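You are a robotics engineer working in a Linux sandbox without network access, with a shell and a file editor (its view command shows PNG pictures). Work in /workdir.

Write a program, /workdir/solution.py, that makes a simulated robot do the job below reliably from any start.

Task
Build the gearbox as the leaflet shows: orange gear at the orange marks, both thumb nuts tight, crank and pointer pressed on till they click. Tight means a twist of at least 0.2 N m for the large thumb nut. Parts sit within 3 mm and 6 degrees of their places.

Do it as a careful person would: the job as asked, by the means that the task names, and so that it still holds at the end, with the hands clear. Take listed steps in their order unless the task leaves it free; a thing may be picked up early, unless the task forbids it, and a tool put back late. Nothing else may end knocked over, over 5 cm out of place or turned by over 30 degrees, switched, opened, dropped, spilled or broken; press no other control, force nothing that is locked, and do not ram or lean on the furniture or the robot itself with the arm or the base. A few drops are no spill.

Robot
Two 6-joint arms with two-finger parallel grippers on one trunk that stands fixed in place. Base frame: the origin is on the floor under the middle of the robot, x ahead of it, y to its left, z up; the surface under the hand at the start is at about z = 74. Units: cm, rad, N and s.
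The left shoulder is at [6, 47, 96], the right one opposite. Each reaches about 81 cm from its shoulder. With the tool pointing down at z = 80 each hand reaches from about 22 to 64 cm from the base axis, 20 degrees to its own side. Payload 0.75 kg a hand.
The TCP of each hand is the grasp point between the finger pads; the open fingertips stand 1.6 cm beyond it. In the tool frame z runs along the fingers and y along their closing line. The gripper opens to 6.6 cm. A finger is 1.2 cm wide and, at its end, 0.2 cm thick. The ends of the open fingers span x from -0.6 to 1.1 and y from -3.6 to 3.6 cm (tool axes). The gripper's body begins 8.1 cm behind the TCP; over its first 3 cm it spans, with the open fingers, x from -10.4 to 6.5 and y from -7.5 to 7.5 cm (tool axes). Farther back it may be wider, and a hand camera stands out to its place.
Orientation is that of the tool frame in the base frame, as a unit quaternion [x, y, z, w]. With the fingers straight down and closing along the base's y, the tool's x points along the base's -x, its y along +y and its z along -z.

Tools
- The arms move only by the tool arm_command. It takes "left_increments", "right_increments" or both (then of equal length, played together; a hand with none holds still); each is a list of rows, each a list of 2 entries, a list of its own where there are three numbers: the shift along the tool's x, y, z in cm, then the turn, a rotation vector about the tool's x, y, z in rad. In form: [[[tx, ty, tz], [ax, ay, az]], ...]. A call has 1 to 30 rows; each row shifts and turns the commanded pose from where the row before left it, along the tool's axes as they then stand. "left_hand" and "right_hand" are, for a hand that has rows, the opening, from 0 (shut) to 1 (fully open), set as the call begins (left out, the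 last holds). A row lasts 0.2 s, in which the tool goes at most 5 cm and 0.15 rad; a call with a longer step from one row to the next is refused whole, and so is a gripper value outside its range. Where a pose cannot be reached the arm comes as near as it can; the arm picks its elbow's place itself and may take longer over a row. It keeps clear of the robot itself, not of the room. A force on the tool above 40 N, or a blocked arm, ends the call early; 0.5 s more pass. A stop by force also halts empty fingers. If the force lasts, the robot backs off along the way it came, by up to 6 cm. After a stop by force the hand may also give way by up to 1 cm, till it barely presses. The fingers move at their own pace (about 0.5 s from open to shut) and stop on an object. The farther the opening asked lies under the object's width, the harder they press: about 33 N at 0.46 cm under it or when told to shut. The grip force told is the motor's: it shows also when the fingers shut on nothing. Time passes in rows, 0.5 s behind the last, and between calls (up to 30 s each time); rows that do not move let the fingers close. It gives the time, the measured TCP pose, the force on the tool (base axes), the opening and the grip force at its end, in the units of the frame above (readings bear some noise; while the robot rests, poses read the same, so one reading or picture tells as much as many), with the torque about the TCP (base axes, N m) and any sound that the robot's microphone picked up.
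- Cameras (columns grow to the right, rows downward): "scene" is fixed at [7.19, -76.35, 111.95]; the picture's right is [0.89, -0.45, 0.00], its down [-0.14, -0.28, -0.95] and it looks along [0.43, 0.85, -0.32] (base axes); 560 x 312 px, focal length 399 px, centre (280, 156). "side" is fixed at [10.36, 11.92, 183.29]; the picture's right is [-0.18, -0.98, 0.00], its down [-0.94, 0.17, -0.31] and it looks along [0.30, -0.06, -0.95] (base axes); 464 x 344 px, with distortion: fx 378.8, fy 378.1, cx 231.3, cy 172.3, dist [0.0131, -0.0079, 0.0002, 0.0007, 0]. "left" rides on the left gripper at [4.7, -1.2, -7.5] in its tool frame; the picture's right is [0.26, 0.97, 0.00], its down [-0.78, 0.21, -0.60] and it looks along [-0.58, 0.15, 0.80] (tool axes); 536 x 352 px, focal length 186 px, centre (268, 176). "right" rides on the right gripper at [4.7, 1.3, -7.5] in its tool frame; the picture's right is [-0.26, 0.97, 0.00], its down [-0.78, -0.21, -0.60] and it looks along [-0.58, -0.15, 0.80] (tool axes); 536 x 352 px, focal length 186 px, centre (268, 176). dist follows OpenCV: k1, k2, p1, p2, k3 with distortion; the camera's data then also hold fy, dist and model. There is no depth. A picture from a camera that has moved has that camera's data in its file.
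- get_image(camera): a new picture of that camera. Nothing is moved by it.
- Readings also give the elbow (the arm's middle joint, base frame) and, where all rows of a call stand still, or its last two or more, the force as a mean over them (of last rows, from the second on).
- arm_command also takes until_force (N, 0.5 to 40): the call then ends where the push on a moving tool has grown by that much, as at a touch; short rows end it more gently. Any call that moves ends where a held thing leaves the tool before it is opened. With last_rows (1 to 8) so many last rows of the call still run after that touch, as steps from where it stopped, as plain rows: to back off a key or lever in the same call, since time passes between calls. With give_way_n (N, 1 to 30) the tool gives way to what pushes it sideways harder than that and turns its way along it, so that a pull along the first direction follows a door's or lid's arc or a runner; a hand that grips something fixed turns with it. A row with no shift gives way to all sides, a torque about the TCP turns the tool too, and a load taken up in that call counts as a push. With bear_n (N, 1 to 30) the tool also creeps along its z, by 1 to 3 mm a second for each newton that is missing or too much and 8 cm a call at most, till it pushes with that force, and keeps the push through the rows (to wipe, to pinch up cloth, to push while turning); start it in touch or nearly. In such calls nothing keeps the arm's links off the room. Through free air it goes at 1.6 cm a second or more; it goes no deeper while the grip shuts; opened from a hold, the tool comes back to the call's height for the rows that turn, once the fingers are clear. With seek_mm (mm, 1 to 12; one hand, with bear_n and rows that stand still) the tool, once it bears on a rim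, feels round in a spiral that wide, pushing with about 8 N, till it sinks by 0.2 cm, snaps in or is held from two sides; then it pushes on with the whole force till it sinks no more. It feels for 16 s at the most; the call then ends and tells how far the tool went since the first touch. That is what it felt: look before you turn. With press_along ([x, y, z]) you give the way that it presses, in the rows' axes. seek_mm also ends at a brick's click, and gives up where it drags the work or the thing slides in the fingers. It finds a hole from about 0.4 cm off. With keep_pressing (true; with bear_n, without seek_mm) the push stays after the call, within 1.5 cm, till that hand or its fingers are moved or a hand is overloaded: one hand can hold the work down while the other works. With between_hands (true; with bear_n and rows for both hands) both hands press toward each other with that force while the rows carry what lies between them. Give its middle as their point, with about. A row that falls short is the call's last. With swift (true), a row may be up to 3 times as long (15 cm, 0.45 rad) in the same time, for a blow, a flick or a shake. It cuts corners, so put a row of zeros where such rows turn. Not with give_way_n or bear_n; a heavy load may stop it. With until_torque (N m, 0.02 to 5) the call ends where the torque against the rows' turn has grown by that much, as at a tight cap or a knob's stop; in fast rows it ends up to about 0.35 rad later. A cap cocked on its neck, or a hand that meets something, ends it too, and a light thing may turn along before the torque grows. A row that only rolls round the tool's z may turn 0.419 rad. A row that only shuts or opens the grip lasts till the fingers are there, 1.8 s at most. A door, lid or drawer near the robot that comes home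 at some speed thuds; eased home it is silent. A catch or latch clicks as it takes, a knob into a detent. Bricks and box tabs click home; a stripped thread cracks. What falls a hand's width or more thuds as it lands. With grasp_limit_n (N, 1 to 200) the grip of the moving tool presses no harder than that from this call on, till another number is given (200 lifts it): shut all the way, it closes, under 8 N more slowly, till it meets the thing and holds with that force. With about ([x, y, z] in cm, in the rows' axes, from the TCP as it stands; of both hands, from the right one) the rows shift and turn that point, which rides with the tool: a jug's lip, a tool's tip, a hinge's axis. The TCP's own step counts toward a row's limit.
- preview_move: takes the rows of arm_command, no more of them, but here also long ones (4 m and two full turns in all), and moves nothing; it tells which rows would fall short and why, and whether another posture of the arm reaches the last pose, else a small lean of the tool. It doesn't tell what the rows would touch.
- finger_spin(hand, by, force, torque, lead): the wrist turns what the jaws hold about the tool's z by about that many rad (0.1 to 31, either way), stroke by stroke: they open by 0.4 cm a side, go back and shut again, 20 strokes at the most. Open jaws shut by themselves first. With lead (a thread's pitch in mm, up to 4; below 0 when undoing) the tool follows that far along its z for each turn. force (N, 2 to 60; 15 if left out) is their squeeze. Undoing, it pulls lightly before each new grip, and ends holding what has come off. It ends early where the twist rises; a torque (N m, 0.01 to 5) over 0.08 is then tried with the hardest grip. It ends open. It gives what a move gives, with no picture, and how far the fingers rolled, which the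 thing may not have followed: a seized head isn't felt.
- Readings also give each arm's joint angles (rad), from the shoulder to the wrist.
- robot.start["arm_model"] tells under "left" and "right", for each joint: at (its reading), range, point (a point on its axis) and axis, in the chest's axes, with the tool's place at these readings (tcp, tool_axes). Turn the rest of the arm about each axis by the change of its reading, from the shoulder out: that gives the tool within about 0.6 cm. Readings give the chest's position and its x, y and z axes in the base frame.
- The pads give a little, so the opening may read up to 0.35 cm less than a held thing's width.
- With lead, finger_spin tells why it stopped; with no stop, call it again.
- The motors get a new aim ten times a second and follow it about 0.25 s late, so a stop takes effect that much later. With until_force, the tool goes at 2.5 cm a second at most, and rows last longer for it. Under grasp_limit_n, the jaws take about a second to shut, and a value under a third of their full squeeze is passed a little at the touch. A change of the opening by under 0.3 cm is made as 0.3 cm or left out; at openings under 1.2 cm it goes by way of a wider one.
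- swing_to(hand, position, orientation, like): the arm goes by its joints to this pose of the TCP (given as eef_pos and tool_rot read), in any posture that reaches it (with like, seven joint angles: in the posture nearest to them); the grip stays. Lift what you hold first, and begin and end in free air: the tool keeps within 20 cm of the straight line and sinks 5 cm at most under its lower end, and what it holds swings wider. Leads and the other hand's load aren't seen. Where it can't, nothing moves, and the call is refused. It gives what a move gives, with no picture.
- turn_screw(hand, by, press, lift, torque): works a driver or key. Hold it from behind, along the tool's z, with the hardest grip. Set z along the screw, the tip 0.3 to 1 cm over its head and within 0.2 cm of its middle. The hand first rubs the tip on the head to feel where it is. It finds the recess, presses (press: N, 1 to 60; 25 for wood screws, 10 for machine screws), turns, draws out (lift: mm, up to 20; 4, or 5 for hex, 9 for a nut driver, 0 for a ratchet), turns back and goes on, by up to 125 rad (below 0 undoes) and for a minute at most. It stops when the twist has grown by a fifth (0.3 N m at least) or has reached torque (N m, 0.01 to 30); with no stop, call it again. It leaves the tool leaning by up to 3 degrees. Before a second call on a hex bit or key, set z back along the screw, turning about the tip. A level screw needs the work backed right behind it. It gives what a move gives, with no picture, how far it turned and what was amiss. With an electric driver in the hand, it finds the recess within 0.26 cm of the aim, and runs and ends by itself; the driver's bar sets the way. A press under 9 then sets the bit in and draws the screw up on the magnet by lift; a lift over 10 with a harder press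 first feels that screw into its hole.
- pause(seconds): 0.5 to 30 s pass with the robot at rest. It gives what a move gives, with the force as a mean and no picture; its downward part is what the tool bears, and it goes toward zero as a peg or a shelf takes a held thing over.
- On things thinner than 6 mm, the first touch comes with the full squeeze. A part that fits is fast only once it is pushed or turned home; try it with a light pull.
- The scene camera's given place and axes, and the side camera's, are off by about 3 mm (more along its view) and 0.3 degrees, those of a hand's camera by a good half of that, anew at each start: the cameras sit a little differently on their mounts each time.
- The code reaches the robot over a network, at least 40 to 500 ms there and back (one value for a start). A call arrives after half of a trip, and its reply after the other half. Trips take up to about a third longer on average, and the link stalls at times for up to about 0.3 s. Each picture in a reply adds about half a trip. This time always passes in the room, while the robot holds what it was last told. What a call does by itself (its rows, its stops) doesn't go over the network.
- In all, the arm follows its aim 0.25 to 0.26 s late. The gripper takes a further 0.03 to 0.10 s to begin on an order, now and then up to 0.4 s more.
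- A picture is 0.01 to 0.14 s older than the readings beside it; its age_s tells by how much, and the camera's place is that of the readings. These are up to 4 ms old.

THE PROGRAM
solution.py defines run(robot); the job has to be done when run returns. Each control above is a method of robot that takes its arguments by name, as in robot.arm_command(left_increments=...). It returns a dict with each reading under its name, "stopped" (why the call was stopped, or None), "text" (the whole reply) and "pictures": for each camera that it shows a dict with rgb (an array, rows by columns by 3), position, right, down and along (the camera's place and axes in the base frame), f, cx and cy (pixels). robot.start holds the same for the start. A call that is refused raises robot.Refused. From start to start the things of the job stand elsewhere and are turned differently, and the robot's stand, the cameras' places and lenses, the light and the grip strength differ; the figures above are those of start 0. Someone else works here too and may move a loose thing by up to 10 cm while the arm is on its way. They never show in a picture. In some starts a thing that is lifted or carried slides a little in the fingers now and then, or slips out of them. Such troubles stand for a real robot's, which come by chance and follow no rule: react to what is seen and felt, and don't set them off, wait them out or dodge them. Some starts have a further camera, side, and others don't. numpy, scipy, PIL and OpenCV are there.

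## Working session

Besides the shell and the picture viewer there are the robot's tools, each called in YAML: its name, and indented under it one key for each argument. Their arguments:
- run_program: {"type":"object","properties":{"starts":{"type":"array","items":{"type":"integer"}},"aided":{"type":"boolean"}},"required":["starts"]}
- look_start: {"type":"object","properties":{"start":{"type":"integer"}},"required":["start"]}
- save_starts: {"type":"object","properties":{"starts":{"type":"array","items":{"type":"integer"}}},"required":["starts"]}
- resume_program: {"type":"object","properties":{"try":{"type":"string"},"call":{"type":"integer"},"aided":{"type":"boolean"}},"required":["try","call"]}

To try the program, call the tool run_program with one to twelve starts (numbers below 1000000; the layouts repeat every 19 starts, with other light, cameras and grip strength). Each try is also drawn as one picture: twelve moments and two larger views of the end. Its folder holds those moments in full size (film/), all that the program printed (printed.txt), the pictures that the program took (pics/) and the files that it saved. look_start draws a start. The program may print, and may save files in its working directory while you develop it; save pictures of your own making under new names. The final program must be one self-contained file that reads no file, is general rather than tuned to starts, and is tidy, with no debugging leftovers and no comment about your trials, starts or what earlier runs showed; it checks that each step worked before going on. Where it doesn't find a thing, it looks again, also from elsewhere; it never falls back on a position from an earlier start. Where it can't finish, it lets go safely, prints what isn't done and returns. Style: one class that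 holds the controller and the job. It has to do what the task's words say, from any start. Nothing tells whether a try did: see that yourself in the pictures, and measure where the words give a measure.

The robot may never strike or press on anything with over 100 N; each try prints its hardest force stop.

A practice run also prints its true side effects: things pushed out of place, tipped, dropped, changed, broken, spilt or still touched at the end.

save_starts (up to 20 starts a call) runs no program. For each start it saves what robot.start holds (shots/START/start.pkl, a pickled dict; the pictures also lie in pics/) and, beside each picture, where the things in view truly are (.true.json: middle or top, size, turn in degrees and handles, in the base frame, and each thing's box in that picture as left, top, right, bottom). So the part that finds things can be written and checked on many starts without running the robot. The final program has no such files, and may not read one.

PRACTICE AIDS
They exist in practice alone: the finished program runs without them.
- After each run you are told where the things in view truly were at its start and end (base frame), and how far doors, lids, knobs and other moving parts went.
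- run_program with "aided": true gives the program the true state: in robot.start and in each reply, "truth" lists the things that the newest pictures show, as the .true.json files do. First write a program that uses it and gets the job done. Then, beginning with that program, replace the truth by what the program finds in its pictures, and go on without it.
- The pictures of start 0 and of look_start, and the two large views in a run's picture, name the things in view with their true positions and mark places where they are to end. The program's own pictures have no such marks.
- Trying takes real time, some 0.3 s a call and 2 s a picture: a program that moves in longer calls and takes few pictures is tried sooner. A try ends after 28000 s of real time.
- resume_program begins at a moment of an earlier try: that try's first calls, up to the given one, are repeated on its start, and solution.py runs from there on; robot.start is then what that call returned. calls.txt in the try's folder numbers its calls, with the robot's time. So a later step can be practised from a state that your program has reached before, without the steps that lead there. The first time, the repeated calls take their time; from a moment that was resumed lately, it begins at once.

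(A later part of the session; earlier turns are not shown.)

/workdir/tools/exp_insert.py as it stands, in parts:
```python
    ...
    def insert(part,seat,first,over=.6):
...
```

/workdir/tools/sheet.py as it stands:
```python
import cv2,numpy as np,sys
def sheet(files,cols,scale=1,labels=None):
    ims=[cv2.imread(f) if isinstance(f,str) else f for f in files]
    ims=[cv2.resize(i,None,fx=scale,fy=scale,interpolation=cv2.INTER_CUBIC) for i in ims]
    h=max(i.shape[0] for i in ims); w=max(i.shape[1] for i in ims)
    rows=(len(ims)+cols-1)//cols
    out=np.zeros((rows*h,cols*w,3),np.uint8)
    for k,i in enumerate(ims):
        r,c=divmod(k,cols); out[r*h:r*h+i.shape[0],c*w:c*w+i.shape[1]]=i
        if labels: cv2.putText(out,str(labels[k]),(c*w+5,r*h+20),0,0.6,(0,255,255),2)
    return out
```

run_program:
  starts: [47,51,43,52]
  aided: true

```text
start 47: the program ran to its end; ended at 1452 s after 707 calls; force stops 0; side effects: none; picture: runs/015_start47/film.png
truly, at the start (base frame, cm): gearbox base middle [45.4, -6.2, 79.0], turned -87.0 degrees; orange gear shaft middle [55.5, 16.7, 79.0], turned -62.0 degrees; blue gear shaft middle [34.4, -2.0, 77.8], turned 96.0 degrees; yellow gear shaft middle [33.2, 23.2, 77.8], turned -67.0 degrees; green gear shaft middle [42.8, 40.7, 78.6], turned -139.0 degrees; red-sealed bearing middle [49.6, -23.3, 75.3], turned -92.0 degrees; red-sealed bearing middle [49.4, -28.3, 75.3], turned -92.0 degrees; red-sealed bearing middle [49.3, -33.2, 75.3], turned -92.0 degrees; red-sealed bearing middle [49.2, -38.2, 75.3], turned -92.0 degrees; red-sealed bearing middle [43.4, -23.1, 75.3], turned -92.0 degrees; red-sealed bearing middle [43.2, -28.1, 75.3], turned -92.0 degrees; red-sealed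 bearing middle [43.1, -33.1, 75.3], turned -92.0 degrees; red-sealed bearing middle [43.0, -38.1, 75.3], turned -92.0 degrees; bearing bridge middle [55.6, -33.4, 75.8], turned -92.0 degrees; pillar sleeve middle [51.2, 28.1, 76.9], turned -70.0 degrees; pillar sleeve middle [51.6, 42.2, 76.5], turned -120.0 degrees
truly, at the end (base frame, cm): gearbox base middle [44.3, -6.2, 79.0], turned -88.0 degrees; orange gear shaft middle [44.2, -0.2, 79.8], turned -82.0 degrees; blue gear shaft middle [44.2, -4.2, 78.9], turned 86.0 degrees; yellow gear shaft middle [44.5, -8.2, 79.0], turned -16.0 degrees; green gear shaft middle [44.5, -12.2, 79.7], turned -108.0 degrees; red-sealed bearing middle [44.3, -4.2, 76.0], turned -145.0 degrees; red-sealed bearing middle [44.5, -12.2, 76.1], turned 176.0 degrees; red-sealed bearing middle [49.2, -33.3, 75.3], turned -91.0 degrees; red-sealed bearing middle [49.1, -38.3, 75.3], turned -91.0 degrees; red-sealed bearing middle [44.1, -0.2, 76.1], turned -79.0 degrees; red-sealed bearing middle [44.4, -8.2, 76.1], turned -126.0 degrees; red-sealed bearing middle [43.0, -33.1, 75.3], turned -91.0 degrees; red-sealed bearing middle [42.9, -38.1, 75.3], turned -91.0 degrees; bearing bridge middle [55.5, -33.4, 75.8], turned -91.0 degrees; pillar sleeve middle [44.0, 4.0, 78.6], turned -119.0 degrees; pillar sleeve middle [51.6, 42.2, 76.5], turned -120.0 degrees
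the sleeve is not where it was; trying again
                                ~~~~~^^^^^^^^^^^^^^^^^^^
  File "/tmp/gb.py", line 1637, in fit
    put = self.pick_up(parts, seat)
  File "/tmp/gb.py", line 1621, in pick_up
    raise Unfinished(f'no {parts[0].name} was found that can be taken')
gb.Unfinished: no sleeve was found that can be taken

real 1372.626163482666

start 51: the program ran to its end; ended at 965 s after 492 calls; force stops 0; side effects: none; picture: runs/015_start51/film.png
truly, at the start (base frame, cm): gearbox base middle [43.8, -5.6, 79.0], turned -83.0 degrees; orange gear shaft middle [49.9, 27.5, 79.0], turned 162.0 degrees; blue gear shaft middle [27.9, 31.0, 77.8], turned 91.0 degrees; yellow gear shaft middle [48.7, 42.0, 77.8], turned 123.0 degrees; green gear shaft middle [32.2, 42.4, 78.6], turned 154.0 degrees; red-sealed bearing middle [46.4, -24.5, 75.3], turned -100.0 degrees; red-sealed bearing middle [45.5, -29.5, 75.3], turned -100.0 degrees; red-sealed bearing middle [44.6, -34.4, 75.3], turned -100.0 degrees; red-sealed bearing middle [43.7, -39.3, 75.3], turned -100.0 degrees; red-sealed bearing middle [40.3, -23.4, 75.3], turned -100.0 degrees; red-sealed bearing middle [39.4, -28.4, 75.3], turned -100.0 degrees; red-sealed bearing middle [38.5, -33.3, 75.3], turned -100.0 degrees; red-sealed bearing middle [37.6, -38.2, 75.3], turned -100.0 degrees; bearing bridge middle [50.8, -35.5, 75.8], turned -100.0 degrees; pillar sleeve middle [22.3, 22.2, 76.5], turned 88.0 degrees; pillar sleeve middle [30.1, 20.1, 76.5], turned -60.0 degrees
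truly, at the end (base frame, cm): gearbox base middle [43.7, -5.7, 79.0], turned -83.0 degrees; orange gear shaft middle [43.1, 0.1, 79.7], turned 137.0 degrees; blue gear shaft middle [27.9, 31.0, 77.8], turned 91.0 degrees; yellow gear shaft middle [48.7, 42.0, 77.8], turned 123.0 degrees; green gear shaft middle [32.2, 42.4, 78.6], turned 154.0 degrees; red-sealed bearing middle [43.5, -3.7, 76.1], turned -124.0 degrees; red-sealed bearing middle [44.6, -11.6, 76.1], turned 178.0 degrees; red-sealed bearing middle [44.6, -34.4, 75.3], turned -100.0 degrees; red-sealed bearing middle [43.7, -39.3, 75.3], turned -100.0 degrees; red-sealed bearing middle [43.0, 0.2, 76.1], turned -108.0 degrees; red-sealed bearing middle [44.0, -7.7, 76.1], turned -145.0 degrees; red-sealed bearing middle [38.5, -33.3, 75.3], turned -100.0 degrees; red-sealed bearing middle [37.6, -38.2, 75.3], turned -100.0 degrees; bearing bridge middle [50.8, -35.5, 75.8], turned -100.0 degrees; pillar sleeve middle [22.3, 22.2, 76.5], turned 88.0 degrees; pillar sleeve middle [30.1, 20.1, 76.5], turned -60.0 degrees
=s.ncall; s.log('=== STEP',k,parts[0].name); s.fit(parts,seat,insert)
                                                  ~~~~~^^^^^^^^^^^^^^^^^^^
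  File "/tmp/gb.py", line 1649, in fit
    raise Unfinished(f'the {parts[0].name} could not be fitted')
gb.Unfinished: the orange gear could not be fitted

real 1035.9069271087646

start 43: the program ran to its end; ended at 1894 s after 960 calls; force stops 0; side effects: none; picture: runs/015_start43/film.png
truly, at the start (base frame, cm): gearbox base middle [46.2, 1.4, 79.0], turned -91.0 degrees; orange gear shaft middle [56.0, 33.6, 79.0], turned 0.0 degrees; blue gear shaft middle [35.6, 18.0, 77.8], turned 173.0 degrees; yellow gear shaft middle [36.1, 9.5, 77.8], turned 166.0 degrees; green gear shaft middle [36.1, 37.8, 78.6], turned -24.0 degrees; red-sealed bearing middle [50.6, -18.6, 75.3], turned -93.0 degrees; red-sealed bearing middle [50.3, -23.5, 75.3], turned -93.0 degrees; red-sealed bearing middle [50.0, -28.5, 75.3], turned -93.0 degrees; red-sealed bearing middle [49.7, -33.5, 75.3], turned -93.0 degrees; red-sealed bearing middle [44.4, -18.2, 75.3], turned -93.0 degrees; red-sealed bearing middle [44.1, -23.2, 75.3], turned -93.0 degrees; red-sealed bearing middle [43.8, -28.2, 75.3], turned -93.0 degrees; red-sealed bearing middle [43.5, -33.2, 75.3], turned -93.0 degrees; bearing bridge middle [56.3, -28.9, 75.8], turned -93.0 degrees; pillar sleeve middle [64.0, 31.5, 76.5], turned -28.0 degrees; pillar sleeve middle [34.8, -6.4, 76.5], turned 58.0 degrees
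truly, at the end (base frame, cm): gearbox base middle [46.2, 0.6, 79.0], turned -95.0 degrees; orange gear shaft middle [46.8, 6.5, 79.7], turned -39.0 degrees; blue gear shaft middle [35.6, 18.0, 77.8], turned 173.0 degrees; yellow gear shaft middle [36.1, 9.5, 77.8], turned 166.0 degrees; green gear shaft middle [36.1, 37.8, 78.6], turned -24.0 degrees; red-sealed bearing middle [46.7, 6.5, 76.0], turned -43.0 degrees; red-sealed bearing middle [46.0, -1.4, 76.1], turned -120.0 degrees; red-sealed bearing middle [50.0, -28.5, 75.3], turned -93.0 degrees; red-sealed bearing middle [49.7, -33.5, 75.3], turned -93.0 degrees; red-sealed bearing middle [47.8, 9.2, 76.5], turned -76.0 degrees; red-sealed bearing middle [46.3, 2.5, 76.2], turned -69.0 degrees; red-sealed bearing middle [45.7, -5.4, 76.1], turned 144.0 degrees; red-sealed bearing middle [43.5, -33.2, 75.3], turned -93.0 degrees; bearing bridge middle [56.3, -28.9, 75.8], turned -93.0 degrees; pillar sleeve middle [64.0, 31.5, 76.5], turned -28.0 degrees; pillar sleeve middle [34.8, -6.4, 76.5], turned 58.0 degrees
the bearing slipped out of the fingers; trying again
the bearing is not where it was; trying again
the bearing is not where it was; trying again
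=s.ncall; s.log('=== STEP',k,parts[0].name); s.fit(parts,seat,insert)
                                                  ~~~~~^^^^^^^^^^^^^^^^^^^
  File "/tmp/gb.py", line 1649, in fit
    raise Unfinished(f'the {parts[0].name} could not be fitted')
gb.Unfinished: the orange gear could not be fitted

real 2174.88792347908

start 52: the program ran to its end; ended at 713 s after 328 calls; force stops 0; side effects: none; picture: runs/015_start52/film.png
truly, at the start (base frame, cm): gearbox base middle [44.6, 3.6, 79.0], turned -87.0 degrees; orange gear shaft middle [41.7, 23.2, 79.0], turned 36.0 degrees; blue gear shaft middle [52.5, 32.5, 78.2], turned 34.0 degrees; yellow gear shaft middle [28.6, 35.2, 77.8], turned -146.0 degrees; green gear shaft middle [44.9, 51.3, 78.6], turned -15.0 degrees; red-sealed bearing middle [45.4, -14.2, 75.3], turned -90.0 degrees; red-sealed bearing middle [45.4, -19.2, 75.3], turned -90.0 degrees; red-sealed bearing middle [45.4, -24.2, 75.3], turned -90.0 degrees; red-sealed bearing middle [45.4, -29.2, 75.3], turned -90.0 degrees; red-sealed bearing middle [39.2, -14.2, 75.3], turned -90.0 degrees; red-sealed bearing middle [39.2, -19.2, 75.3], turned -90.0 degrees; red-sealed bearing middle [39.2, -24.2, 75.3], turned -90.0 degrees; red-sealed bearing middle [39.2, -29.2, 75.3], turned -90.0 degrees; bearing bridge middle [51.7, -24.2, 75.8], turned -90.0 degrees; pillar sleeve middle [28.9, 2.5, 76.5], turned -16.0 degrees; pillar sleeve middle [57.0, 39.6, 76.5], turned 91.0 degrees
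truly, at the end (base frame, cm): gearbox base middle [43.2, 4.5, 79.0], turned -82.0 degrees; orange gear shaft middle [41.7, 23.2, 79.0], turned 36.0 degrees; blue gear shaft middle [52.5, 32.5, 78.2], turned 34.0 degrees; yellow gear shaft middle [28.6, 35.2, 77.8], turned -146.0 degrees; green gear shaft middle [44.9, 51.3, 78.6], turned -15.0 degrees; red-sealed bearing middle [42.3, 10.4, 76.0], turned -13.0 degrees; red-sealed bearing middle [45.4, -19.3, 75.3], turned -90.0 degrees; red-sealed bearing middle [45.4, -24.3, 75.3], turned -90.0 degrees; red-sealed bearing middle [45.4, -29.3, 75.3], turned -90.0 degrees; red-sealed bearing middle [39.1, -14.3, 75.3], turned -90.0 degrees; red-sealed bearing middle [39.2, -19.3, 75.3], turned -90.0 degrees; red-sealed bearing middle [39.2, -24.3, 75.3], turned -90.0 degrees; red-sealed bearing middle [39.2, -29.3, 75.3], turned -90.0 degrees; bearing bridge middle [51.7, -24.2, 75.8], turned -90.0 degrees; pillar sleeve middle [28.9, 2.5, 76.5], turned -16.0 degrees; pillar sleeve middle [57.0, 39.6, 76.5], turned 91.0 degrees
the bearing slipped out of the fingers; trying again
the bearing slipped out of the fingers; trying again
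the bearing slipped out of the fingers; trying again
the bearing slipped out of the fingers; trying again
the bearing slipped out of the fingers; trying again
   n=s.ncall; s.log('=== STEP',k,parts[0].name); s.fit(parts,seat,insert)
                                                  ~~~~~^^^^^^^^^^^^^^^^^^^
  File "/tmp/gb.py", line 1649, in fit
    raise Unfinished(f'the {parts[0].name} could not be fitted')
gb.Unfinished: the bearing could not be fitted

real 633.0257451534271
```

```bash
cd /workdir; for s in 47 51 43 52; do echo "#### $s"; grep -E 'INSPECT|MISSING' runs/015_start$s/log.txt | cut -c1-200 | head -18; done
```

```text
#### 47
[69 135s] INSPECT orange gear [56.4 18.  78.9] -> [([55.5, 16.4, 78.9], 0, (0.74), True, (0.98))]
[74 152s] INSPECT blue gear [34.5 -2.1 78. ] -> [([34.3, -2.1, 77.7], 0, (0.84), True, (0.94))]
[79 168s] INSPECT yellow gear [33.2 22.9 78. ] -> [([33.2, 23.0, 77.6], 0, (0.86), True, (0.91))]
[83 180s] INSPECT green gear [42.6 40.4 78.9] -> [([42.7, 40.6, 78.6], 1, (0.8), True, (0.8))]
[87 190s] INSPECT pointer [28.6 31.7 75. ] -> [([28.6, 31.7, 74.7], 179, (0.8), True, (1.0))]
[91 202s] INSPECT crank [34.1 15.5 75.3] -> [([33.9, 15.8, 74.7], 97, (0.61), False, (0.84))]
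[95 217s] INSPECT sleeve [51.1 28.  76.7] -> [([51.2, 27.9, 76.3], 2, (0.62), True, (1.0))]
[101 237s] INSPECT sleeve [51.7 42.2 76.7] -> []
[107 253s] INSPECT sleeve [53.1 16.2 76.7] -> []
[114 273s] INSPECT sleeve [ 55.  -21.1  76.7] -> []
[121 290s] INSPECT sleeve [15.4 60.9 76.7] -> []
[126 306s] INSPECT bridge [ 55.6 -33.2  75.6] -> [([55.3, -33.7, 75.6], 1, (0.78), True, (0.81))]
[130 318s] INSPECT thumb nut [ 48.6 -43.6  74.9] -> [([48.8, -43.5, 74.6], 0, (0.86), True, (1.0))]
[134 327s] INSPECT thumb nut [ 27.7 -38.3  74.9] -> [([27.6, -38.2, 74.2], 0, (0.85), True, (1.0))]
[138 338s] INSPECT bearing [ 49.6 -23.6  75.1] -> [([49.2, -28.6, 75.3], 0, (0.88), True, (1.0)), ([49.4, -23.5, 75.2], 0, (0.87), True, (1.0)), ([43.2, -23.4, 75.3], 0, (0.86), True, (1.0))]
[142 350s] INSPECT bearing [ 42.9 -28.4  75.1] -> [([43.0, -28.3, 75.2], 0, (0.88), True, (1.0)), ([42.9, -33.4, 75.3], 0, (0.87), True, (1.0)), ([49.1, -33.5, 75.2], 0, (0.86), True, (1.0)), ([42.7, 
[146 362s] INSPECT bearing [ 48.9 -38.5  75.1] -> [([48.9, -38.5, 75.2], 0, (0.88), True, (1.0))]
[146 362s] MISSING ['sleeve']
#### 51
[69 146s] INSPECT orange gear [50.4 27.5 78.9] -> [([49.6, 27.6, 78.8], 1, (0.71), True, (0.93))]
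[73 156s] INSPECT blue gear [27.6 31.4 78. ] -> [([27.5, 31.2, 77.5], 0, (0.81), True, (0.98))]
[77 169s] INSPECT yellow gear [48.2 42.2 78. ] -> [([48.2, 42.2, 77.7], 0, (0.88), True, (0.96))]
[81 179s] INSPECT green gear [32.7 43.3 76.8] -> [([31.7, 42.6, 78.4], 0, (0.8), True, (1.0))]
[85 192s] INSPECT pointer [52.6  3.5 75. ] -> [([52.6, 3.4, 74.7], 0, (0.79), True, (0.98))]
[89 205s] INSPECT crank [30.8  4.8 75.3] -> [([30.8, 4.9, 74.8], 96, (0.67), False, (1.0))]
[93 220s] INSPECT sleeve [29.7 20.5 76.7] -> [([29.6, 20.2, 76.4], 0, (0.67), True, (1.0))]
[99 236s] INSPECT sleeve [21.9 22.6 76.7] -> []
[106 256s] INSPECT sleeve [ 52.3 -23.2  76.7] -> []
[113 278s] INSPECT sleeve [46.7 32.4 75. ] -> []
[119 295s] INSPECT sleeve [18.   6.8 75. ] -> []
[124 312s] INSPECT bridge [ 50.3 -36.   75.6] -> [([50.1, -35.6, 75.8], 1, (0.79), True, (0.91))]
[128 324s] INSPECT thumb nut [ 42.5 -44.2  74.9] -> [([42.4, -44.1, 74.7], 0, (0.86), True, (1.0))]
[132 334s] INSPECT thumb nut [ 28.3 -30.6  74.9] -> [([28.3, -30.6, 74.2], 0, (0.83), True, (1.0))]
[136 346s] INSPECT bearing [ 39.1 -28.6  75.1] -> [([45.1, -29.4, 75.1], 0, (0.87), True, (1.0)), ([44.0, -34.4, 75.3], 0, (0.85), True, (1.0)), ([37.9, -33.3, 75.3], 0, (0.85), True, (1.0)), ([38.8, 
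[140 359s] INSPECT bearing [ 46.3 -24.7  75.1] -> [([45.8, -24.6, 75.4], 0, (0.85), True, (1.0))]
[144 370s] INSPECT bearing [ 37.3 -38.1  75.1] -> [([37.0, -38.3, 75.4], 0, (0.85), True, (1.0)), ([43.2, -39.3, 75.2], 0, (0.84), True, (1.0))]
[144 370s] MISSING ['sleeve']
#### 43
[69 135s] INSPECT orange gear [57.  32.6 78.9] -> [([56.6, 32.6, 78.8], 1, (0.71), True, (0.87))]
[73 148s] INSPECT blue gear [35.8 17.8 78. ] -> [([35.8, 17.3, 77.7], 1, (0.85), True, (0.93))]
[77 159s] INSPECT yellow gear [36.3  8.9 78. ] -> [([36.2, 8.8, 77.8], 1, (0.87), True, (0.9))]
[81 171s] INSPECT green gear [36.6 37.2 78.9] -> [([36.7, 37.1, 78.3], 0, (0.81), True, (0.92))]
[85 183s] INSPECT pointer [34.5 26.7 75. ] -> [([34.4, 26.8, 74.6], 0, (0.78), True, (1.0))]
[89 195s] INSPECT crank [45.9 18.  75.3] -> [([46.1, 17.9, 75.1], 109, (0.66), False, (0.97))]
[96 219s] INSPECT sleeve [34.5 -6.5 76.7] -> []
[103 240s] INSPECT sleeve [39.6 38.2 76.7] -> []
[109 255s] INSPECT sleeve [64.6 30.5 76.7] -> []
[116 275s] INSPECT sleeve [16.3 60.3 76.7] -> []
[123 294s] INSPECT sleeve [ 55.4 -32.   76.7] -> []
[127 305s] INSPECT bridge [ 55.8 -29.8  75.6] -> [([55.8, -29.8, 75.7], 2, (0.84), True, (0.85))]
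[131 317s] INSPECT thumb nut [ 48.9 -39.3  74.9] -> [([48.9, -39.3, 74.8], 0, (0.87), True, (1.0))]
[135 329s] INSPECT thumb nut [ 32.8 -18.4  74.9] -> [([32.8, -18.4, 74.3], 0, (0.81), True, (1.0))]
[139 340s] INSPECT bearing [ 50.4 -19.1  75.1] -> [([44.2, -18.9, 75.3], 0, (0.88), True, (1.0)), ([50.0, -24.4, 75.4], 0, (0.87), True, (1.0)), ([50.4, -19.5, 75.4], 0, (0.87), True, (1.0))]
[143 352s] INSPECT bearing [ 43.4 -28.7  75.1] -> [([43.9, -23.9, 75.2], 0, (0.87), True, (1.0)), ([43.1, -34.0, 75.4], 0, (0.86), True, (1.0)), ([43.4, -29.0, 75.4], 0, (0.86), True, (1.0)), ([49.3, 
[143 352s] MISSING ['sleeve', 'sleeve']
[179 429s] INSPECT sleeve [44.1 18.  76.7] -> []
#### 52
[71 143s] INSPECT orange gear [41.7 22.9 78.9] -> []
[77 157s] INSPECT orange gear [32.7 21.  75.4] -> []
[81 168s] INSPECT blue gear [52.5 32.6 78. ] -> [([52.4, 32.5, 78.1], 0, (0.86), True, (0.98))]
[85 177s] INSPECT yellow gear [28.5 35.1 78. ] -> [([28.5, 35.2, 77.6], 0, (0.86), True, (0.9))]
[89 190s] INSPECT green gear [45.5 52.1 76.8] -> [([44.9, 51.3, 78.5], 0, (0.82), True, (0.93))]
[93 201s] INSPECT pointer [67.5 45.2 75. ] -> [([67.6, 45.2, 74.9], 1, (0.79), True, (0.95))]
[97 214s] INSPECT crank [31.5 19.7 75.3] -> [([31.1, 19.9, 74.6], 96, (0.69), True, (0.9))]
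[101 229s] INSPECT sleeve [57.  39.7 76.7] -> [([56.9, 39.7, 76.6], 0, (0.73), True, (1.0))]
[105 243s] INSPECT sleeve [29.3  0.8 75. ] -> [([28.8, 2.4, 76.6], 0, (0.67), True, (1.0))]
[110 259s] INSPECT bridge [ 51.8 -24.2  75.6] -> [([51.4, -24.2, 75.9], 2, (0.83), True, (0.92))]
[114 272s] INSPECT thumb nut [ 45.6 -34.6  74.9] -> [([45.4, -34.1, 74.7], 0, (0.88), True, (1.0))]
[118 281s] INSPECT thumb nut [ 27.  -32.8  74.9] -> [([27.0, -32.7, 74.2], 0, (0.85), True, (1.0))]
[122 292s] INSPECT bearing [ 39.  -14.1  75.1] -> [([39.1, -19.3, 75.4], 0, (0.87), True, (1.0)), ([39.1, -14.2, 75.2], 0, (0.86), True, (1.0)), ([45.4, -24.3, 75.2], 0, (0.85), True, (1.0)), ([45.4, 
[126 304s] INSPECT bearing [ 39.5 -24.5  75.1] -> [([45.4, -29.3, 75.3], 0, (0.87), True, (1.0)), ([39.1, -29.3, 75.4], 0, (0.86), True, (1.0)), ([39.1, -24.3, 75.4], 1, (0.86), True, (1.0))]
[126 304s] MISSING ['orange gear']
[158 368s] INSPECT orange gear [41.7 23.3 78.9] -> []
[162 378s] INSPECT bearing [44.5  9.3 75.1] -> [([44.4, 9.4, 75.9], 0, (0.78), True, (1.0))]
[243 539s] INSPECT orange gear [42.2 22.8 78.9] -> []
```

```bash
cd /workdir && sed -n '/=== STEP 0/,$p' runs/015_start52/log.txt | cut -c1-170 | head -75
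```

```text
[126 304s] === STEP 0 bearing
[126 304s] TAKE bearing right cost 3.21 grip 29.0 final True at [ 45.4 -14.2  75.2] tilt 0
[127 311s]   move r n=27 err [ 1.  -0.2  0.8] F [1. 0. 2.] push 0.0 
[128 311s]   look r 
[129 314s]   move r n=8 err [ 1.  -0.5  0.1] F [ 0. -0.  1.] push 0.0 
[130 314s]   look r 
[131 316s]   move r n=4 err [ 0.4 -0.5  0.7] F [0. 0. 1.] push 0.0 
[132 316s]   look r 
[134 320s]   move r n=7 err [0.6 0.8 0.3] F [ 2.  1. -2.] push 0.0 part [17.72  0.09  3.46] [0. 0.]
[135 320s]   look r bear:0.9
[135 320s]   in hand [-0.07 -0.08  0.03] [ 0.04 -0.02] open 2.44
[136 327s]   move r n=28 err [-0.9 -2.  -3.4] F [-2. -2.  1.] push 0.0 part [-5.81 -0.24  3.51] [-0.01  0.01]
[137 327s]   look r bear:0.9
[138 329s]   move r n=3 err [-0.2 -1.1 -0.9] F [-4. -6.  1.] push 0.0 part [-5.89 -0.03  2.41] [0. 0.]
[139 329s]   look r bear:1.0
[140 330s]   move r n=2 err [ 0.3 -1.4 -1.3] F [-3. -4.  1.] push 0.0 part [-5.85  0.01  2.37] [-0.01  0.01]
[141 330s]   look r bear:1.0
[142 332s]   move r n=2 err [-0.1 -0.2  0.1] F [-2. -4.  1.] push 0.0 part [-5.97 -0.02  2.51] [-0.  0.]
[143 332s]   look r bear:1.0
[144 334s]   move r n=4 err [-0. -0. -0.] F [1. 2. 5.] push 0.0 part [-6.01 -0.01  2.03] [0. 0.]
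[144 334s]   work 0.24 0.0
[145 336s]   !! arm_command stopped in row 3 (right hand): the held thing left the tool; the commanded pose is now the measured one {'stopped in row 3 (right hand)': 'the
[145 336s] LOSE bearing
[146 338s]   move r n=7 err [ 2.6  3.  22.6] F [ 2.  2. -1.] push 0.0 
[148 345s]   move r n=27 err [0.2 0.3 0.9] F [2. 1. 0.] push 0.0 
[149 350s]   move l n=20 err [-2.  -1.4 -1.4] F [-4.  5. -1.] push 0.0 
[150 350s]   look l 
[151 354s]   move l n=11 err [-1.8  0.5 -0.1] F [ 3. -3.  0.] push 0.0 
[152 354s]   look l 
[153 359s]   move l n=18 err [-0.9 -0.7 -1.3] F [ 3. -2. -0.] push 0.0 
[154 359s]   look l 
[155 364s]   move l n=22 err [-0.8  0.1 -2.2] F [-3.  1. -0.] push 0.0 
[156 364s]   look l 
[157 368s]   move l n=11 err [-0.9  0.4 -0.9] F [-4.  3. -0.] push 0.0 
[158 368s]   look l 
[158 368s] INSPECT orange gear [41.7 23.3 78.9] -> []
[159 372s]   move l n=14 err [-0.9 -0.5 -0.3] F [ 3. -3. -1.] push 0.0 
[160 372s]   look l 
[161 378s]   move l n=21 err [-1.5 -0.7 -1.4] F [-4.  2.  0.] push 0.0 
[162 378s]   look l 
[162 378s] INSPECT bearing [44.5  9.3 75.1] -> [([44.4, 9.4, 75.9], 0, (0.78), True, (1.0))]
[162 378s] TAKE bearing left cost 4.56 grip 36.0 final True at [44.4  9.4 75.9] tilt 0
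[164 386s]   move l n=31 err [-1.8 -0.7 -0.4] F [ 0. -0.  2.] push 0.0 
[165 386s]   look l 
[166 389s]   move l n=7 err [-1.5 -0.5 -1. ] F [-0. -1.  2.] push 0.0 
[167 389s]   look l 
[168 391s]   move l n=3 err [-0.7 -0.2 -0.1] F [-3.  3.  3.] push 0.0 
[169 391s]   look l 
[171 395s]   move l n=7 err [ -7.3   2.5 -15.3] F [  4.  -5. -11.] push 0.0 part [-6.31 -0.74  2.75] [0.02 0.01]
[172 395s]   look l base:0.1 bear:1.0
[172 395s]   in hand [ 0.05  0.03 -0.01] [-0.01  0.  ] open 2.47
[173 399s]   move l n=16 err [-0.6 -0.3 -0.5] F [-0. -1.  1.] push 0.0 part [-5.97 -0.07  3.81] [0. 0.]
[174 399s]   look l base:0.0 bear:1.0
[175 401s]   move l n=4 err [-1.  -0.8 -0.7] F [-2.  3.  2.] push 0.0 part [-5.92 -0.1   2.43] [-0. -0.]
[176 401s]   look l base:0.1 bear:1.0
[177 403s]   move l n=2 err [-1.5 -1.4 -0.3] F [ 4. -5. -3.] push 0.0 part [-5.85 -0.16  2.47] [-0.01  0.  ]
[178 403s]   look l base:0.0 bear:1.0
[179 404s]   move l n=2 err [-1.6  0.2 -1.5] F [ 1. -2. -1.] push 0.0 part [-6.02 -0.17  2.35] [0. 0.]
[180 404s]   look l base:0.1 bear:1.0
[181 406s]   move l n=2 err [-1.7 -0.4 -1.1] F [-1. -0. -1.] push 0.0 part [-5.97 -0.18  2.39] [-0.  0.]
[182 406s]   look l base:0.1 bear:1.0
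[183 408s]   move l n=3 err [-0.6 -0.5  0.9] F [-3.  2.  3.] push 0.0 part [-5.96 -0.06  2.12] [ 0. -0.]
[183 408s]   work 0.24 0.1
[184 414s]   move l n=17 err [-2.5 -2.   0.5] F [-2.  3.  6.] push 2.0 part [-5.78 -0.27  2.13] [-0.01  0.01]
[184 414s]   work 0.24 0.2
[185 419s]   move l n=17 err [-3.3 -1.4  0.1] F [-1.  3.  4.] push 2.0 part [-5.85 -0.36  2.1 ] [-0.01  0.01]
[185 419s]   work 0.24 0.1
[186 425s]   move l n=17 err [-3.5 -1.9  0.4] F [-1.  2.  4.] push 2.0 part [-5.8  -0.38  2.1 ] [-0.01  0.01]
[186 425s]   work 0.24 0.2
[187 431s]   move l n=17 err [-3.  -2.5  0.3] F [-1.  3.  5.] push 2.0 part [-5.73 -0.33  2.09] [-0.01  0.01]
[188 431s]   look l base:0.1 bear:1.0
[189 433s]   move l n=4 err [-1.  -0.6 -0.9] F [ 0.  1. -2.] push 0.0 part [-5.68 -0.42  2.82] [-0.01  0.  ]
[190 434s]   move l n=2 err [-1.3 -1.1 -0.9] F [-2.  5.  1.] push 0.0 part [-5.89 -0.13  2.41] [0. 0.]
[191 434s]   look l base:0.0 bear:1.0
[192 436s]   move l n=2 err [-1.2 -0.8 -0.4] F [ 3. -4. -3.] push 0.0 part [-5.91 -0.14  2.46] [-0.  0.]
```

```bash
cd /workdir && sed -n '/=== STEP 0/,$p' runs/015_start51/log.txt | grep -E 'STEP|DONE|TAKE|RELEASE|in hand|!!|REFIT|LOSE' | cut -c1-200 | head -50; sed -n '/=== STEP 4/,$p' runs/015_start51/log.txt | cut -c1-150 | head -50
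```

```text
[144 370s] === STEP 0 bearing
[144 370s] TAKE bearing right cost 1.19 grip 15.0 final True at [ 39.8 -23.4  75.2] tilt 0
[153 384s]   in hand [ 0.07 -0.01  0.06] [ 0.01 -0.  ] open 2.47
[163 410s] RELEASE bearing in base [-5.94 -0.05  1.77] axis [0.004 0.003] | est [42.58  0.31 76.17] | true ([43.0, 0.3, 76.1], 1, [75.7, 76.5])
[167 415s] DONE 0 in 23 calls bearing in base [-5.96 -0.05  1.76] axis [0.007 0.004] | est [42.55  0.3  76.16] | true ([43.0, 0.3, 76.1], 1, [75.7, 76.5])
[167 415s] === STEP 1 bearing
[167 415s] TAKE bearing right cost 0.28 grip 8.0 final True at [ 45.9 -24.5  75.2] tilt 0
[176 431s]   in hand [-0.05 -0.01  0.04] [0.02 0.  ] open 2.5
[185 460s] RELEASE bearing in base [-1.95 -0.03  1.72] axis [ 0.007 -0.049] | est [43.08 -3.67 76.12] | true ([43.5, -3.7, 76.1], 4, [75.6, 76.6])
[189 464s] DONE 1 in 22 calls bearing in base [-1.95 -0.05  1.74] axis [ 0.01  -0.061] | est [43.06 -3.67 76.14] | true ([43.5, -3.7, 76.1], 4, [75.6, 76.6])
[189 464s] === STEP 2 bearing
[189 464s] TAKE bearing right cost 0.5 grip 8.0 final True at [ 38.9 -28.4  75.2] tilt 0
[199 482s]   in hand [-0.01 -0.01  0.  ] [-0.  0.] open 2.44
[214 518s] RELEASE bearing in base [ 2.07 -0.02  1.69] axis [0.    0.009] | est [43.63 -7.64 76.09] | true ([44.1, -7.6, 76.1], 1, [75.6, 76.5])
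[218 522s] DONE 2 in 29 calls bearing in base [ 2.07 -0.04  1.71] axis [-0.01   0.017] | est [43.59 -7.65 76.11] | true ([44.0, -7.7, 76.1], 1, [75.6, 76.5])
[218 522s] === STEP 3 bearing
[218 522s] TAKE bearing right cost 1.39 grip 8.0 final True at [ 45.  -29.5  75.3] tilt 0
[230 542s]   in hand [-0.06 -0.01 -0.01] [0.   0.01] open 2.5
[241 569s] RELEASE bearing in base [6.02 0.01 1.72] axis [0.004 0.007] | est [ 44.1  -11.56  76.11] | true ([44.5, -11.6, 76.1], 1, [75.6, 76.5])
[245 574s] DONE 3 in 27 calls bearing in base [6.02 0.01 1.73] axis [0.006 0.013] | est [ 44.08 -11.55  76.13] | true ([44.5, -11.6, 76.1], 1, [75.6, 76.5])
[245 574s] === STEP 4 orange gear
[245 574s] TAKE orange gear left cost 0.43 grip 15.0 final True at [49.6 27.7 79. ] tilt 1
[256 595s]   REFIT orange gear [-1.02  0.    0.59] [-0. -8. -0.]
[256 595s]   in hand [ 0.81  0.09 -0.35] [-0.11 -0.01] open 0.83
[258 602s]   REFIT orange gear [ 0.72  0.   -0.48] [-0.  5. -0.]
[307 694s] RELEASE orange gear in base [-5.98 -0.03  1.36] axis [-0.001  0.001] | est [42.49  0.28 80.01] | true ([43.1, 0.1, 79.8], 2, [75.1, 84.5])
[310 698s] TAKE orange gear left cost 0.41 grip 15.0 final True at [42.5  0.3 80. ] tilt 0
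[322 714s]   in hand [ 0.09 -0.05  0.03] [-0.01  0.  ] open 0.83
[352 768s] RELEASE orange gear in base [-5.98 -0.01  1.27] axis [-0.003  0.002] | est [42.52  0.28 79.92] | true ([43.1, 0.1, 79.7], 2, [75.0, 84.4])
[355 772s] TAKE orange gear left cost 0.41 grip 15.0 final True at [42.5  0.3 79.9] tilt 0
[365 785s]   in hand [-0.01 -0.1  -0.02] [0.   0.01] open 0.83
[382 810s] RELEASE orange gear in base [-5.98 -0.02  1.26] axis [-0.     0.006] | est [42.54  0.26 79.91] | true ([43.1, 0.1, 79.7], 2, [75.0, 84.5])
[385 814s] TAKE orange gear left cost 0.4 grip 15.0 final True at [42.5  0.3 79.9] tilt 0
[397 830s]   in hand [-0.02 -0.1  -0.07] [0.   0.01] open 0.83
[417 860s] RELEASE orange gear in base [-6.   -0.01  1.25] axis [-0.007 -0.005] | est [42.49  0.31 79.9 ] | true ([43.0, 0.2, 79.7], 1, [75.1, 84.4])
[420 864s] TAKE orange gear left cost 0.4 grip 15.0 final True at [42.5  0.3 79.9] tilt 0
[438 886s]   in hand [-0.1  -0.05 -0.04] [-0.  0.] open 0.83
[459 916s] RELEASE orange gear in base [-5.96 -0.02  1.26] axis [-0.002 -0.003] | est [42.5   0.25 79.91] | true ([43.1, 0.1, 79.7], 2, [75.0, 84.4])
[462 920s] TAKE orange gear left cost 0.41 grip 15.0 final True at [42.5  0.3 79.9] tilt 0
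[472 934s]   in hand [-0.01 -0.07 -0.04] [0.01 0.  ] open 0.83
[489 960s] RELEASE orange gear in base [-5.97 -0.01  1.23] axis [0.    0.002] | est [42.52  0.25 79.89] | true ([43.1, 0.1, 79.7], 2, [75.0, 84.4])
    n=s.ncall; s.log('=== STEP',k,parts[0].name); s.fit(parts,seat,insert)
[245 574s] === STEP 4 orange gear
[245 574s] TAKE orange gear left cost 0.43 grip 15.0 final True at [49.6 27.7 79. ] tilt 1
[246 581s]   move r n=28 err [2.1 0.9 0.6] F [2. 1. 0.] push 0.0 
[247 585s]   move l n=16 err [-0.5 -0.2 -0.5] F [-3.  2.  0.] push 0.0 
[248 585s]   look l 
[249 587s]   move l n=6 err [-1.2  0.  -0.6] F [-0.  1.  2.] push 0.0 
[250 587s]   look l poin:0.6
[251 590s]   move l n=5 err [-0.9  0.8 -0.4] F [0. 0. 2.] push 0.0 
[252 591s]   move l n=2 err [-0.7  0.  -0.4] F [1. 0. 0.] push 0.0 
[253 591s]   look l 
[255 595s]   move l n=7 err [ 0.   0.9 -0. ] F [ 1. -1. -2.] push 0.0 part [-32.33  10.46   2.85] [-0.   -0.01]
[256 595s]   look l oran:0.5
[256 595s]   REFIT orange gear [-1.02  0.    0.59] [-0. -8. -0.]
[256 595s]   in hand [ 0.81  0.09 -0.35] [-0.11 -0.01] open 0.83
[257 602s]   move l n=28 err [ 0.4 -0.6 -1. ] F [ 1. -0.  1.] push 0.0 part [-5.97 -2.24  3.91] [0.   0.01]
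[258 602s]   look l oran:0.4
[258 602s]   REFIT orange gear [ 0.72  0.   -0.48] [-0.  5. -0.]
[259 605s]   move l n=5 err [ 1.  -0.2  0.2] F [ 4. -5. -1.] push 0.0 part [-6.01 -2.07  3.12] [ 0. -0.]
[260 605s]   look l oran:0.9
[261 608s]   move l n=5 err [ 0.5 -0.5  0.2] F [-4.  5. -1.] push 0.0 part [-5.98  0.08  2.83] [ 0. -0.]
[262 608s]   look l oran:0.9
[263 610s]   move l n=2 err [-0.2  0.1  0.2] F [ 2. -2. -1.] push 0.0 part [-6.06 -0.03  2.85] [0. 0.]
[264 610s]   look l oran:0.9
[265 611s]   move l n=2 err [0.  0.3 0.2] F [ 2. -2. -0.] push 0.0 part [-6.03 -0.    2.84] [0. 0.]
[266 611s]   look l oran:0.9
[267 614s]   move l n=3 err [ 0.6 -0.   0. ] F [-2.  3.  1.] push 0.0 part [-5.97  0.08  2.56] [-0. -0.]
[268 615s]   move l n=3 err [ 0.3 -0.1 -0.5] F [ 1. -0.  0.] push 0.0 part [-5.97  0.    2.2 ] [-0.  0.]
[269 616s]   move l n=2 err [-0.3 -0.4  0.4] F [ 1. -1.  2.] push 0.0 part [-5.96 -0.03  2.06] [-0. -0.]
[270 616s]   look l oran:0.9
[271 618s]   move l n=3 err [-0.1 -0.3 -1.2] F [-1.  1.  0.] push 0.0 part [-5.99 -0.04  1.64] [0. 0.]
[272 620s]   move l n=2 err [-0.1 -0.2  0.6] F [ 1. -2.  0.] push 0.0 part [-5.98 -0.02  1.52] [0. 0.]
[273 621s]   move l n=3 err [ 0.  -0.   1.5] F [-1.  2.  3.] push 0.0 part [-6.03 -0.01  1.31] [0. 0.]
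[274 623s]   move l n=3 err [ 0.6 -0.7  2.2] F [ 2. -2.  4.] push 0.0 part [-5.89  0.07  1.27] [-0. -0.]
[274 623s]   work 0.2 0.0
[275 627s]   move l n=17 err [-0.2 -0.2  0.6] F [ 2. -4.  1.] push 2.0 part [-5.97 -0.01  1.29] [-0. -0.]
[276 628s]   move l n=3 err [ 0.3 -1.3  5. ] F [-0.  1. -2.] push 0.0 part [-5.83  0.02  1.55] [-0. -0.]
[276 628s]   work 0.2 0.0
[277 633s]   move l n=17 err [ 0.1 -0.4 -2.3] F [ 4. -4. -0.] push 2.0 part [-6.01 -0.04  1.29] [0.01 0.  ]
[278 634s]   move l n=3 err [ 0.4 -0.7  2.4] F [ 2. -3.  0.] push 0.0 part [-5.9   0.05  1.29] [-0. -0.]
[278 634s]   work 0.2 0.0
[279 638s]   move l n=17 err [ 0.2 -0.3  0.2] F [ 2. -3.  1.] push 2.0 part [-6.   -0.02  1.28] [0. 0.]
[280 640s]   move l n=2 err [ 0.2 -0.2  2.3] F [ 2. -3. -1.] push 0.0 part [-6.   -0.03  1.29] [0. 0.]
[280 640s]   work 0.2 0.0
[281 644s]   move l n=17 err [ 0.4 -0.6  0.4] F [ 3. -3.  2.] push 2.0 part [-5.94  0.03  1.28] [0. 0.]
[282 645s]   move l n=3 err [ 0.3 -0.2  2.6] F [ 1. -1. -1.] push 0.0 part [-5.99 -0.    1.31] [0. 0.]
[282 645s]   work 0.2 0.0
[283 650s]   move l n=17 err [-0.3 -0.4 -0. ] F [ 2. -2.  0.] push 2.0 part [-5.99 -0.    1.28] [ 0. -0.]
[284 651s]   move l n=2 err [-0.4 -0.1  2.4] F [ 2. -2. -0.] push 0.0 part [-6.02 -0.03  1.29] [ 0. -0.]
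[285 653s]   move l n=4 err [ 1.7 -2.2  3.3] F [ 2. -3. -1.] push 0.0 part [-5.7   0.15  3.15] [-0.01 -0.  ]
[286 653s]   look l oran:1.0
```

```bash
cd /workdir && for s in 47 43; do sed -n '/=== STEP 0/,$p' runs/015_start$s/log.txt | grep -E 'STEP|DONE|TAKE|RELEASE|!!|REFIT|LOSE' | cut -c1-180 | head -42; done
```

```text
[146 362s] === STEP 0 bearing
[146 362s] TAKE bearing right cost 1.11 grip 15.0 final True at [ 43.2 -23.3  75.2] tilt 0
[198 472s] RELEASE bearing in base [-5.96 -0.05  1.84] axis [ 0.003 -0.   ] | est [44.65 -0.56 76.24] | true ([44.2, -0.1, 76.2], 1, [75.7, 76.6])
[202 476s] DONE 0 in 56 calls bearing in base [-5.97 -0.06  1.83] axis [ 0.011 -0.006] | est [44.63 -0.57 76.23] | true ([44.1, -0.2, 76.2], 1, [75.7, 76.6])
[202 476s] === STEP 1 bearing
[202 476s] TAKE bearing right cost 0.35 grip 8.0 final True at [ 49.4 -23.5  75.3] tilt 1
[228 522s] RELEASE bearing in base [-1.9  -0.13  1.65] axis [ 0.008 -0.017] | est [44.66 -4.49 76.05] | true ([44.3, -4.1, 76.0], 1, [75.6, 76.5])
[232 526s] DONE 1 in 30 calls bearing in base [-1.9  -0.13  1.67] axis [ 0.   -0.02] | est [44.64 -4.49 76.07] | true ([44.3, -4.2, 76.0], 1, [75.6, 76.5])
[232 526s] === STEP 2 bearing
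[232 526s] TAKE bearing right cost 0.44 grip 8.0 final True at [ 43.  -28.4  75.3] tilt 0
[250 568s] RELEASE bearing in base [ 2.06 -0.13  1.72] axis [0.001 0.015] | est [44.66 -8.47 76.12] | true ([44.4, -8.1, 76.1], 1, [75.7, 76.6])
[254 572s] DONE 2 in 22 calls bearing in base [ 2.08 -0.15  1.74] axis [-0.003  0.018] | est [44.63 -8.49 76.14] | true ([44.4, -8.2, 76.1], 2, [75.7, 76.6])
[254 572s] === STEP 3 bearing
[254 572s] TAKE bearing right cost 1.42 grip 8.0 final True at [ 49.2 -28.6  75.3] tilt 0
[282 626s] RELEASE bearing in base [ 5.99 -0.02  1.83] axis [0.022 0.011] | est [ 44.71 -12.38  76.22] | true ([44.5, -12.2, 76.1], 1, [75.6, 76.5])
[286 630s] DONE 3 in 32 calls bearing in base [ 6.01 -0.02  1.81] axis [0.021 0.01 ] | est [ 44.71 -12.41  76.21] | true ([44.5, -12.2, 76.1], 1, [75.6, 76.5])
[286 630s] === STEP 4 orange gear
[286 630s] TAKE orange gear left cost 0.54 grip 15.0 final True at [55.5 16.5 79. ] tilt 0
[322 697s] RELEASE orange gear in base [-5.93 -0.    1.2 ] axis [-0.025 -0.014] | est [44.01 -0.26 79.85] | true ([44.1, -0.2, 79.8], 1, [75.1, 84.5])
[325 700s] DONE 4 in 39 calls orange gear in base [-5.96 -0.02  1.22] axis [-0.011 -0.003] | est [44.04 -0.3  79.88] | true ([44.2, -0.2, 79.8], 1, [75.1, 84.5])
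[325 700s] === STEP 5 blue gear
[325 700s] TAKE blue gear right cost 0.13 grip 8.0 final True at [34.2 -2.1 77.8] tilt 1
[355 742s] RELEASE blue gear in base [-1.99 -0.03  1.12] axis [-0.     0.004] | est [44.1  -4.38 78.96] | true ([44.3, -4.2, 78.9], 1, [75.0, 82.8])
[358 745s] DONE 5 in 33 calls blue gear in base [-2.   -0.02  1.12] axis [ 0.01  -0.015] | est [44.04 -4.41 78.96] | true ([44.2, -4.2, 78.9], 1, [75.0, 82.8])
[358 745s] === STEP 6 yellow gear
[358 745s] TAKE yellow gear left cost 2.52 grip 29.0 final True at [33.1 23.1 77.9] tilt 0
[398 804s] RELEASE yellow gear in base [1.94 0.06 1.12] axis [-0.    -0.007] | est [44.19 -8.25 78.96] | true ([44.3, -8.2, 79.0], 1, [75.1, 82.9])
[401 807s] DONE 6 in 43 calls yellow gear in base [ 1.96 -0.    1.15] axis [-0.005  0.015] | est [44.23 -8.28 79.  ] | true ([44.4, -8.2, 79.0], 2, [75.0, 82.9])
[401 807s] === STEP 7 green gear
[401 807s] TAKE green gear left cost 4.07 grip 36.0 final True at [42.6 40.6 78.7] tilt 0
[432 854s] RELEASE green gear in base [ 5.99 -0.07  1.21] axis [0.003 0.006] | est [ 44.26 -12.32  79.85] | true ([44.5, -12.2, 79.8], 0, [75.1, 84.4])
[435 858s] DONE 7 in 34 calls green gear in base [ 6.01 -0.07  1.15] axis [-0.006  0.013] | est [ 44.3  -12.28  79.79] | true ([44.5, -12.2, 79.7], 1, [75.0, 84.5])
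[435 858s] === STEP 8 sleeve
[435 858s] TAKE sleeve left cost 0.16 grip 8.0 final True at [51.1 28.1 76.7] tilt 1
[460 891s]   REFIT sleeve [0.04 0.   0.3 ] [0. 0. 0.]
[466 900s] RELEASE sleeve in base [-10.21  -0.09   2.31] axis [0.003 0.002] | est [43.87  3.91 78.81] | true ([44.0, 4.1, 79.3], 0, [76.8, 81.8])
[469 904s] LOSE sleeve
    n=s.ncall; s.log('=== STEP',k,parts[0].name); s.fit(parts,seat,insert)
[143 352s] === STEP 0 bearing
[143 352s] TAKE bearing right cost 2.75 grip 29.0 final True at [ 44.2 -19.   75.3] tilt 0
[166 395s]   !! arm_command stopped in row 10 (right hand): the held thing left the tool; the commanded pose is now the measured one {'stopped in row 10 (right hand)': 'the held th
[166 395s] LOSE bearing
[195 475s] TAKE bearing right cost 4.46 grip 36.0 final True at [46.   6.1 75.9] tilt 0
[213 506s]   !! arm_command stopped in row 6 (right hand): the arm was blocked; the commanded pose is now the measured one {'stopped in row 6 (right hand)': 'the arm was blocked; t
[253 584s] RELEASE bearing in base [-6.92  1.01  8.91] axis [ 0.061 -0.037] | est [48.    7.38 83.31] | true ([47.8, 8.1, 83.3], 3, [82.8, 83.8])
[256 587s] LOSE bearing
[292 687s] TAKE bearing right cost 2.62 grip 29.0 final True at [ 50.4 -19.5  75.3] tilt 0
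[335 784s]   REFIT bearing [-0.76  0.    0.31] [  0. -46.   0.]
[352 848s] RELEASE bearing in base [ 4.84 -6.32  4.97] axis [ 0.007 -0.014] | est [39.66 -3.79 79.38] | true ([39.5, -3.2, 79.4], 1, [79.0, 79.9])
[355 851s] LOSE bearing
[383 925s] TAKE bearing right cost 2.42 grip 29.0 final True at [39.6 -3.8 74.6] tilt 1
[409 970s] RELEASE bearing in base [-5.75  0.03  1.71] axis [-0.023  0.009] | est [46.85  5.72 76.11] | true ([46.7, 6.6, 76.1], 1, [75.6, 76.5])
[413 974s] DONE 0 in 270 calls bearing in base [-5.8   0.04  1.71] axis [-0.025  0.016] | est [46.87  5.72 76.11] | true ([46.7, 6.6, 76.1], 2, [75.6, 76.5])
[413 974s] === STEP 1 bearing
[413 974s] TAKE bearing right cost 1.66 grip 22.0 final True at [ 43.9 -24.   75.3] tilt 0
[439 1025s] RELEASE bearing in base [-1.95 -0.1   1.86] axis [ 0.019 -0.031] | est [46.39  1.77 76.26] | true ([46.4, 2.5, 76.2], 3, [75.7, 76.6])
[443 1029s] DONE 1 in 30 calls bearing in base [-1.96 -0.08  1.87] axis [ 0.025 -0.032] | est [46.39  1.77 76.27] | true ([46.4, 2.5, 76.2], 3, [75.7, 76.6])
[443 1029s] === STEP 2 bearing
[443 1029s] TAKE bearing right cost 0.84 grip 15.0 final True at [ 50.1 -24.5  75.3] tilt 0
[467 1077s] RELEASE bearing in base [ 2.05 -0.03  1.77] axis [ 0.02  -0.058] | est [46.06 -2.2  76.17] | true ([46.0, -1.4, 76.1], 5, [75.6, 76.6])
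[471 1081s] DONE 2 in 28 calls bearing in base [ 2.05 -0.03  1.79] axis [ 0.025 -0.067] | est [46.05 -2.2  76.19] | true ([46.0, -1.4, 76.1], 5, [75.6, 76.6])
[471 1081s] === STEP 3 bearing
[471 1081s] TAKE bearing right cost 2.36 grip 8.0 final True at [ 43.5 -29.   75.3] tilt 0
[496 1128s] RELEASE bearing in base [ 6.11 -0.03  1.73] axis [-0.002 -0.003] | est [45.7  -6.25 76.13] | true ([45.7, -5.4, 76.1], 0, [75.7, 76.6])
[500 1132s] DONE 3 in 29 calls bearing in base [ 6.09 -0.04  1.76] axis [-0.001  0.007] | est [45.68 -6.22 76.16] | true ([45.7, -5.4, 76.1], 0, [75.7, 76.6])
[500 1132s] === STEP 4 orange gear
[500 1132s] TAKE orange gear left cost 0.15 grip 8.0 final True at [56.6 32.9 79. ] tilt 1
[602 1309s] RELEASE orange gear in base [-6.05 -0.01  1.48] axis [0.013 0.014] | est [46.84  5.81 80.13] | true ([46.9, 6.4, 79.8], 3, [75.1, 84.5])
[605 1312s] TAKE orange gear left cost 0.15 grip 8.0 final True at [46.8  5.9 80.1] tilt 1
[679 1435s] RELEASE orange gear in base [-6.02 -0.    1.37] axis [0.007 0.01 ] | est [46.85  5.75 80.02] | true ([46.9, 6.4, 79.7], 3, [75.0, 84.4])
[682 1438s] TAKE orange gear left cost 0.16 grip 8.0 final True at [46.8  5.8 80. ] tilt 1
[756 1558s] RELEASE orange gear in base [-6.03 -0.01  1.38] axis [0.017 0.017] | est [46.93  5.7  80.02] | true ([46.9, 6.4, 79.7], 4, [75.0, 84.5])
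[759 1561s] TAKE orange gear left cost 0.17 grip 8.0 final True at [46.9  5.8 80. ] tilt 0
[827 1672s] RELEASE orange gear in base [-6.02 -0.    1.33] axis [0.005 0.014] | est [46.96  5.75 79.98] | true ([46.9, 6.4, 79.7], 3, [75.0, 84.4])
[830 1676s] TAKE orange gear left cost 0.18 grip 8.0 final True at [46.9  5.8 80. ] tilt 0
[889 1782s] RELEASE orange gear in base [-6.02 -0.04  1.33] axis [0.015 0.016] | est [46.92  5.74 79.98] | true ([46.9, 6.4, 79.7], 4, [75.0, 84.4])
[892 1786s] TAKE orange gear left cost 0.17 grip 8.0 final True at [46.9  5.8 80. ] tilt 0
[912 1810s]   REFIT orange gear [ 0.73  0.   -0.15] [ 0.  5. -0.]
[957 1890s] RELEASE orange gear in base [-5.98  0.02  1.26] axis [-0.006 -0.009] | est [46.84  5.8  79.92] | true ([46.8, 6.4, 79.7], 2, [75.0, 84.4])
    n=s.ncall; s.log('=== STEP',k,parts[0].name); s.fit(parts,seat,insert)
```

```bash
cd /workdir && ls runs/015_start43/pics | head -5; ls runs/015_start43/ov | sed -n 40,60p | tr '\n' ' '; python - <<'EOF'
import sys; sys.path.insert(0,'/workdir/tools')
import cv2,glob
from sheet import sheet
ims=[]
for s,ns in ((43,(92,94,96)),(43,(105,107,109)),(52,(67,69,71)),(51,(95,97,99))):
    for n in ns:
        f=glob.glob(f'runs/015_start{s}/ov/{n:04d}*'); 
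        if f: ims.append(cv2.imread(f[0])[40:360,300:780])
cv2.imwrite('view/a.png',sheet(ims,3,1))
EOF
```

```text
000_left.json
000_left.png
000_right.json
000_right.png
000_scene.json
0094.jpg 0096.jpg 0099.jpg 0101.jpg 0103.jpg 0105.jpg 0107.jpg 0109.jpg 0112.jpg 0114.jpg 0116.jpg 0119.jpg 0121.jpg 0123.jpg 0125.jpg 0127.jpg 0129.jpg 0131.jpg 0133.jpg 0135.jpg 0137.jpg 
```

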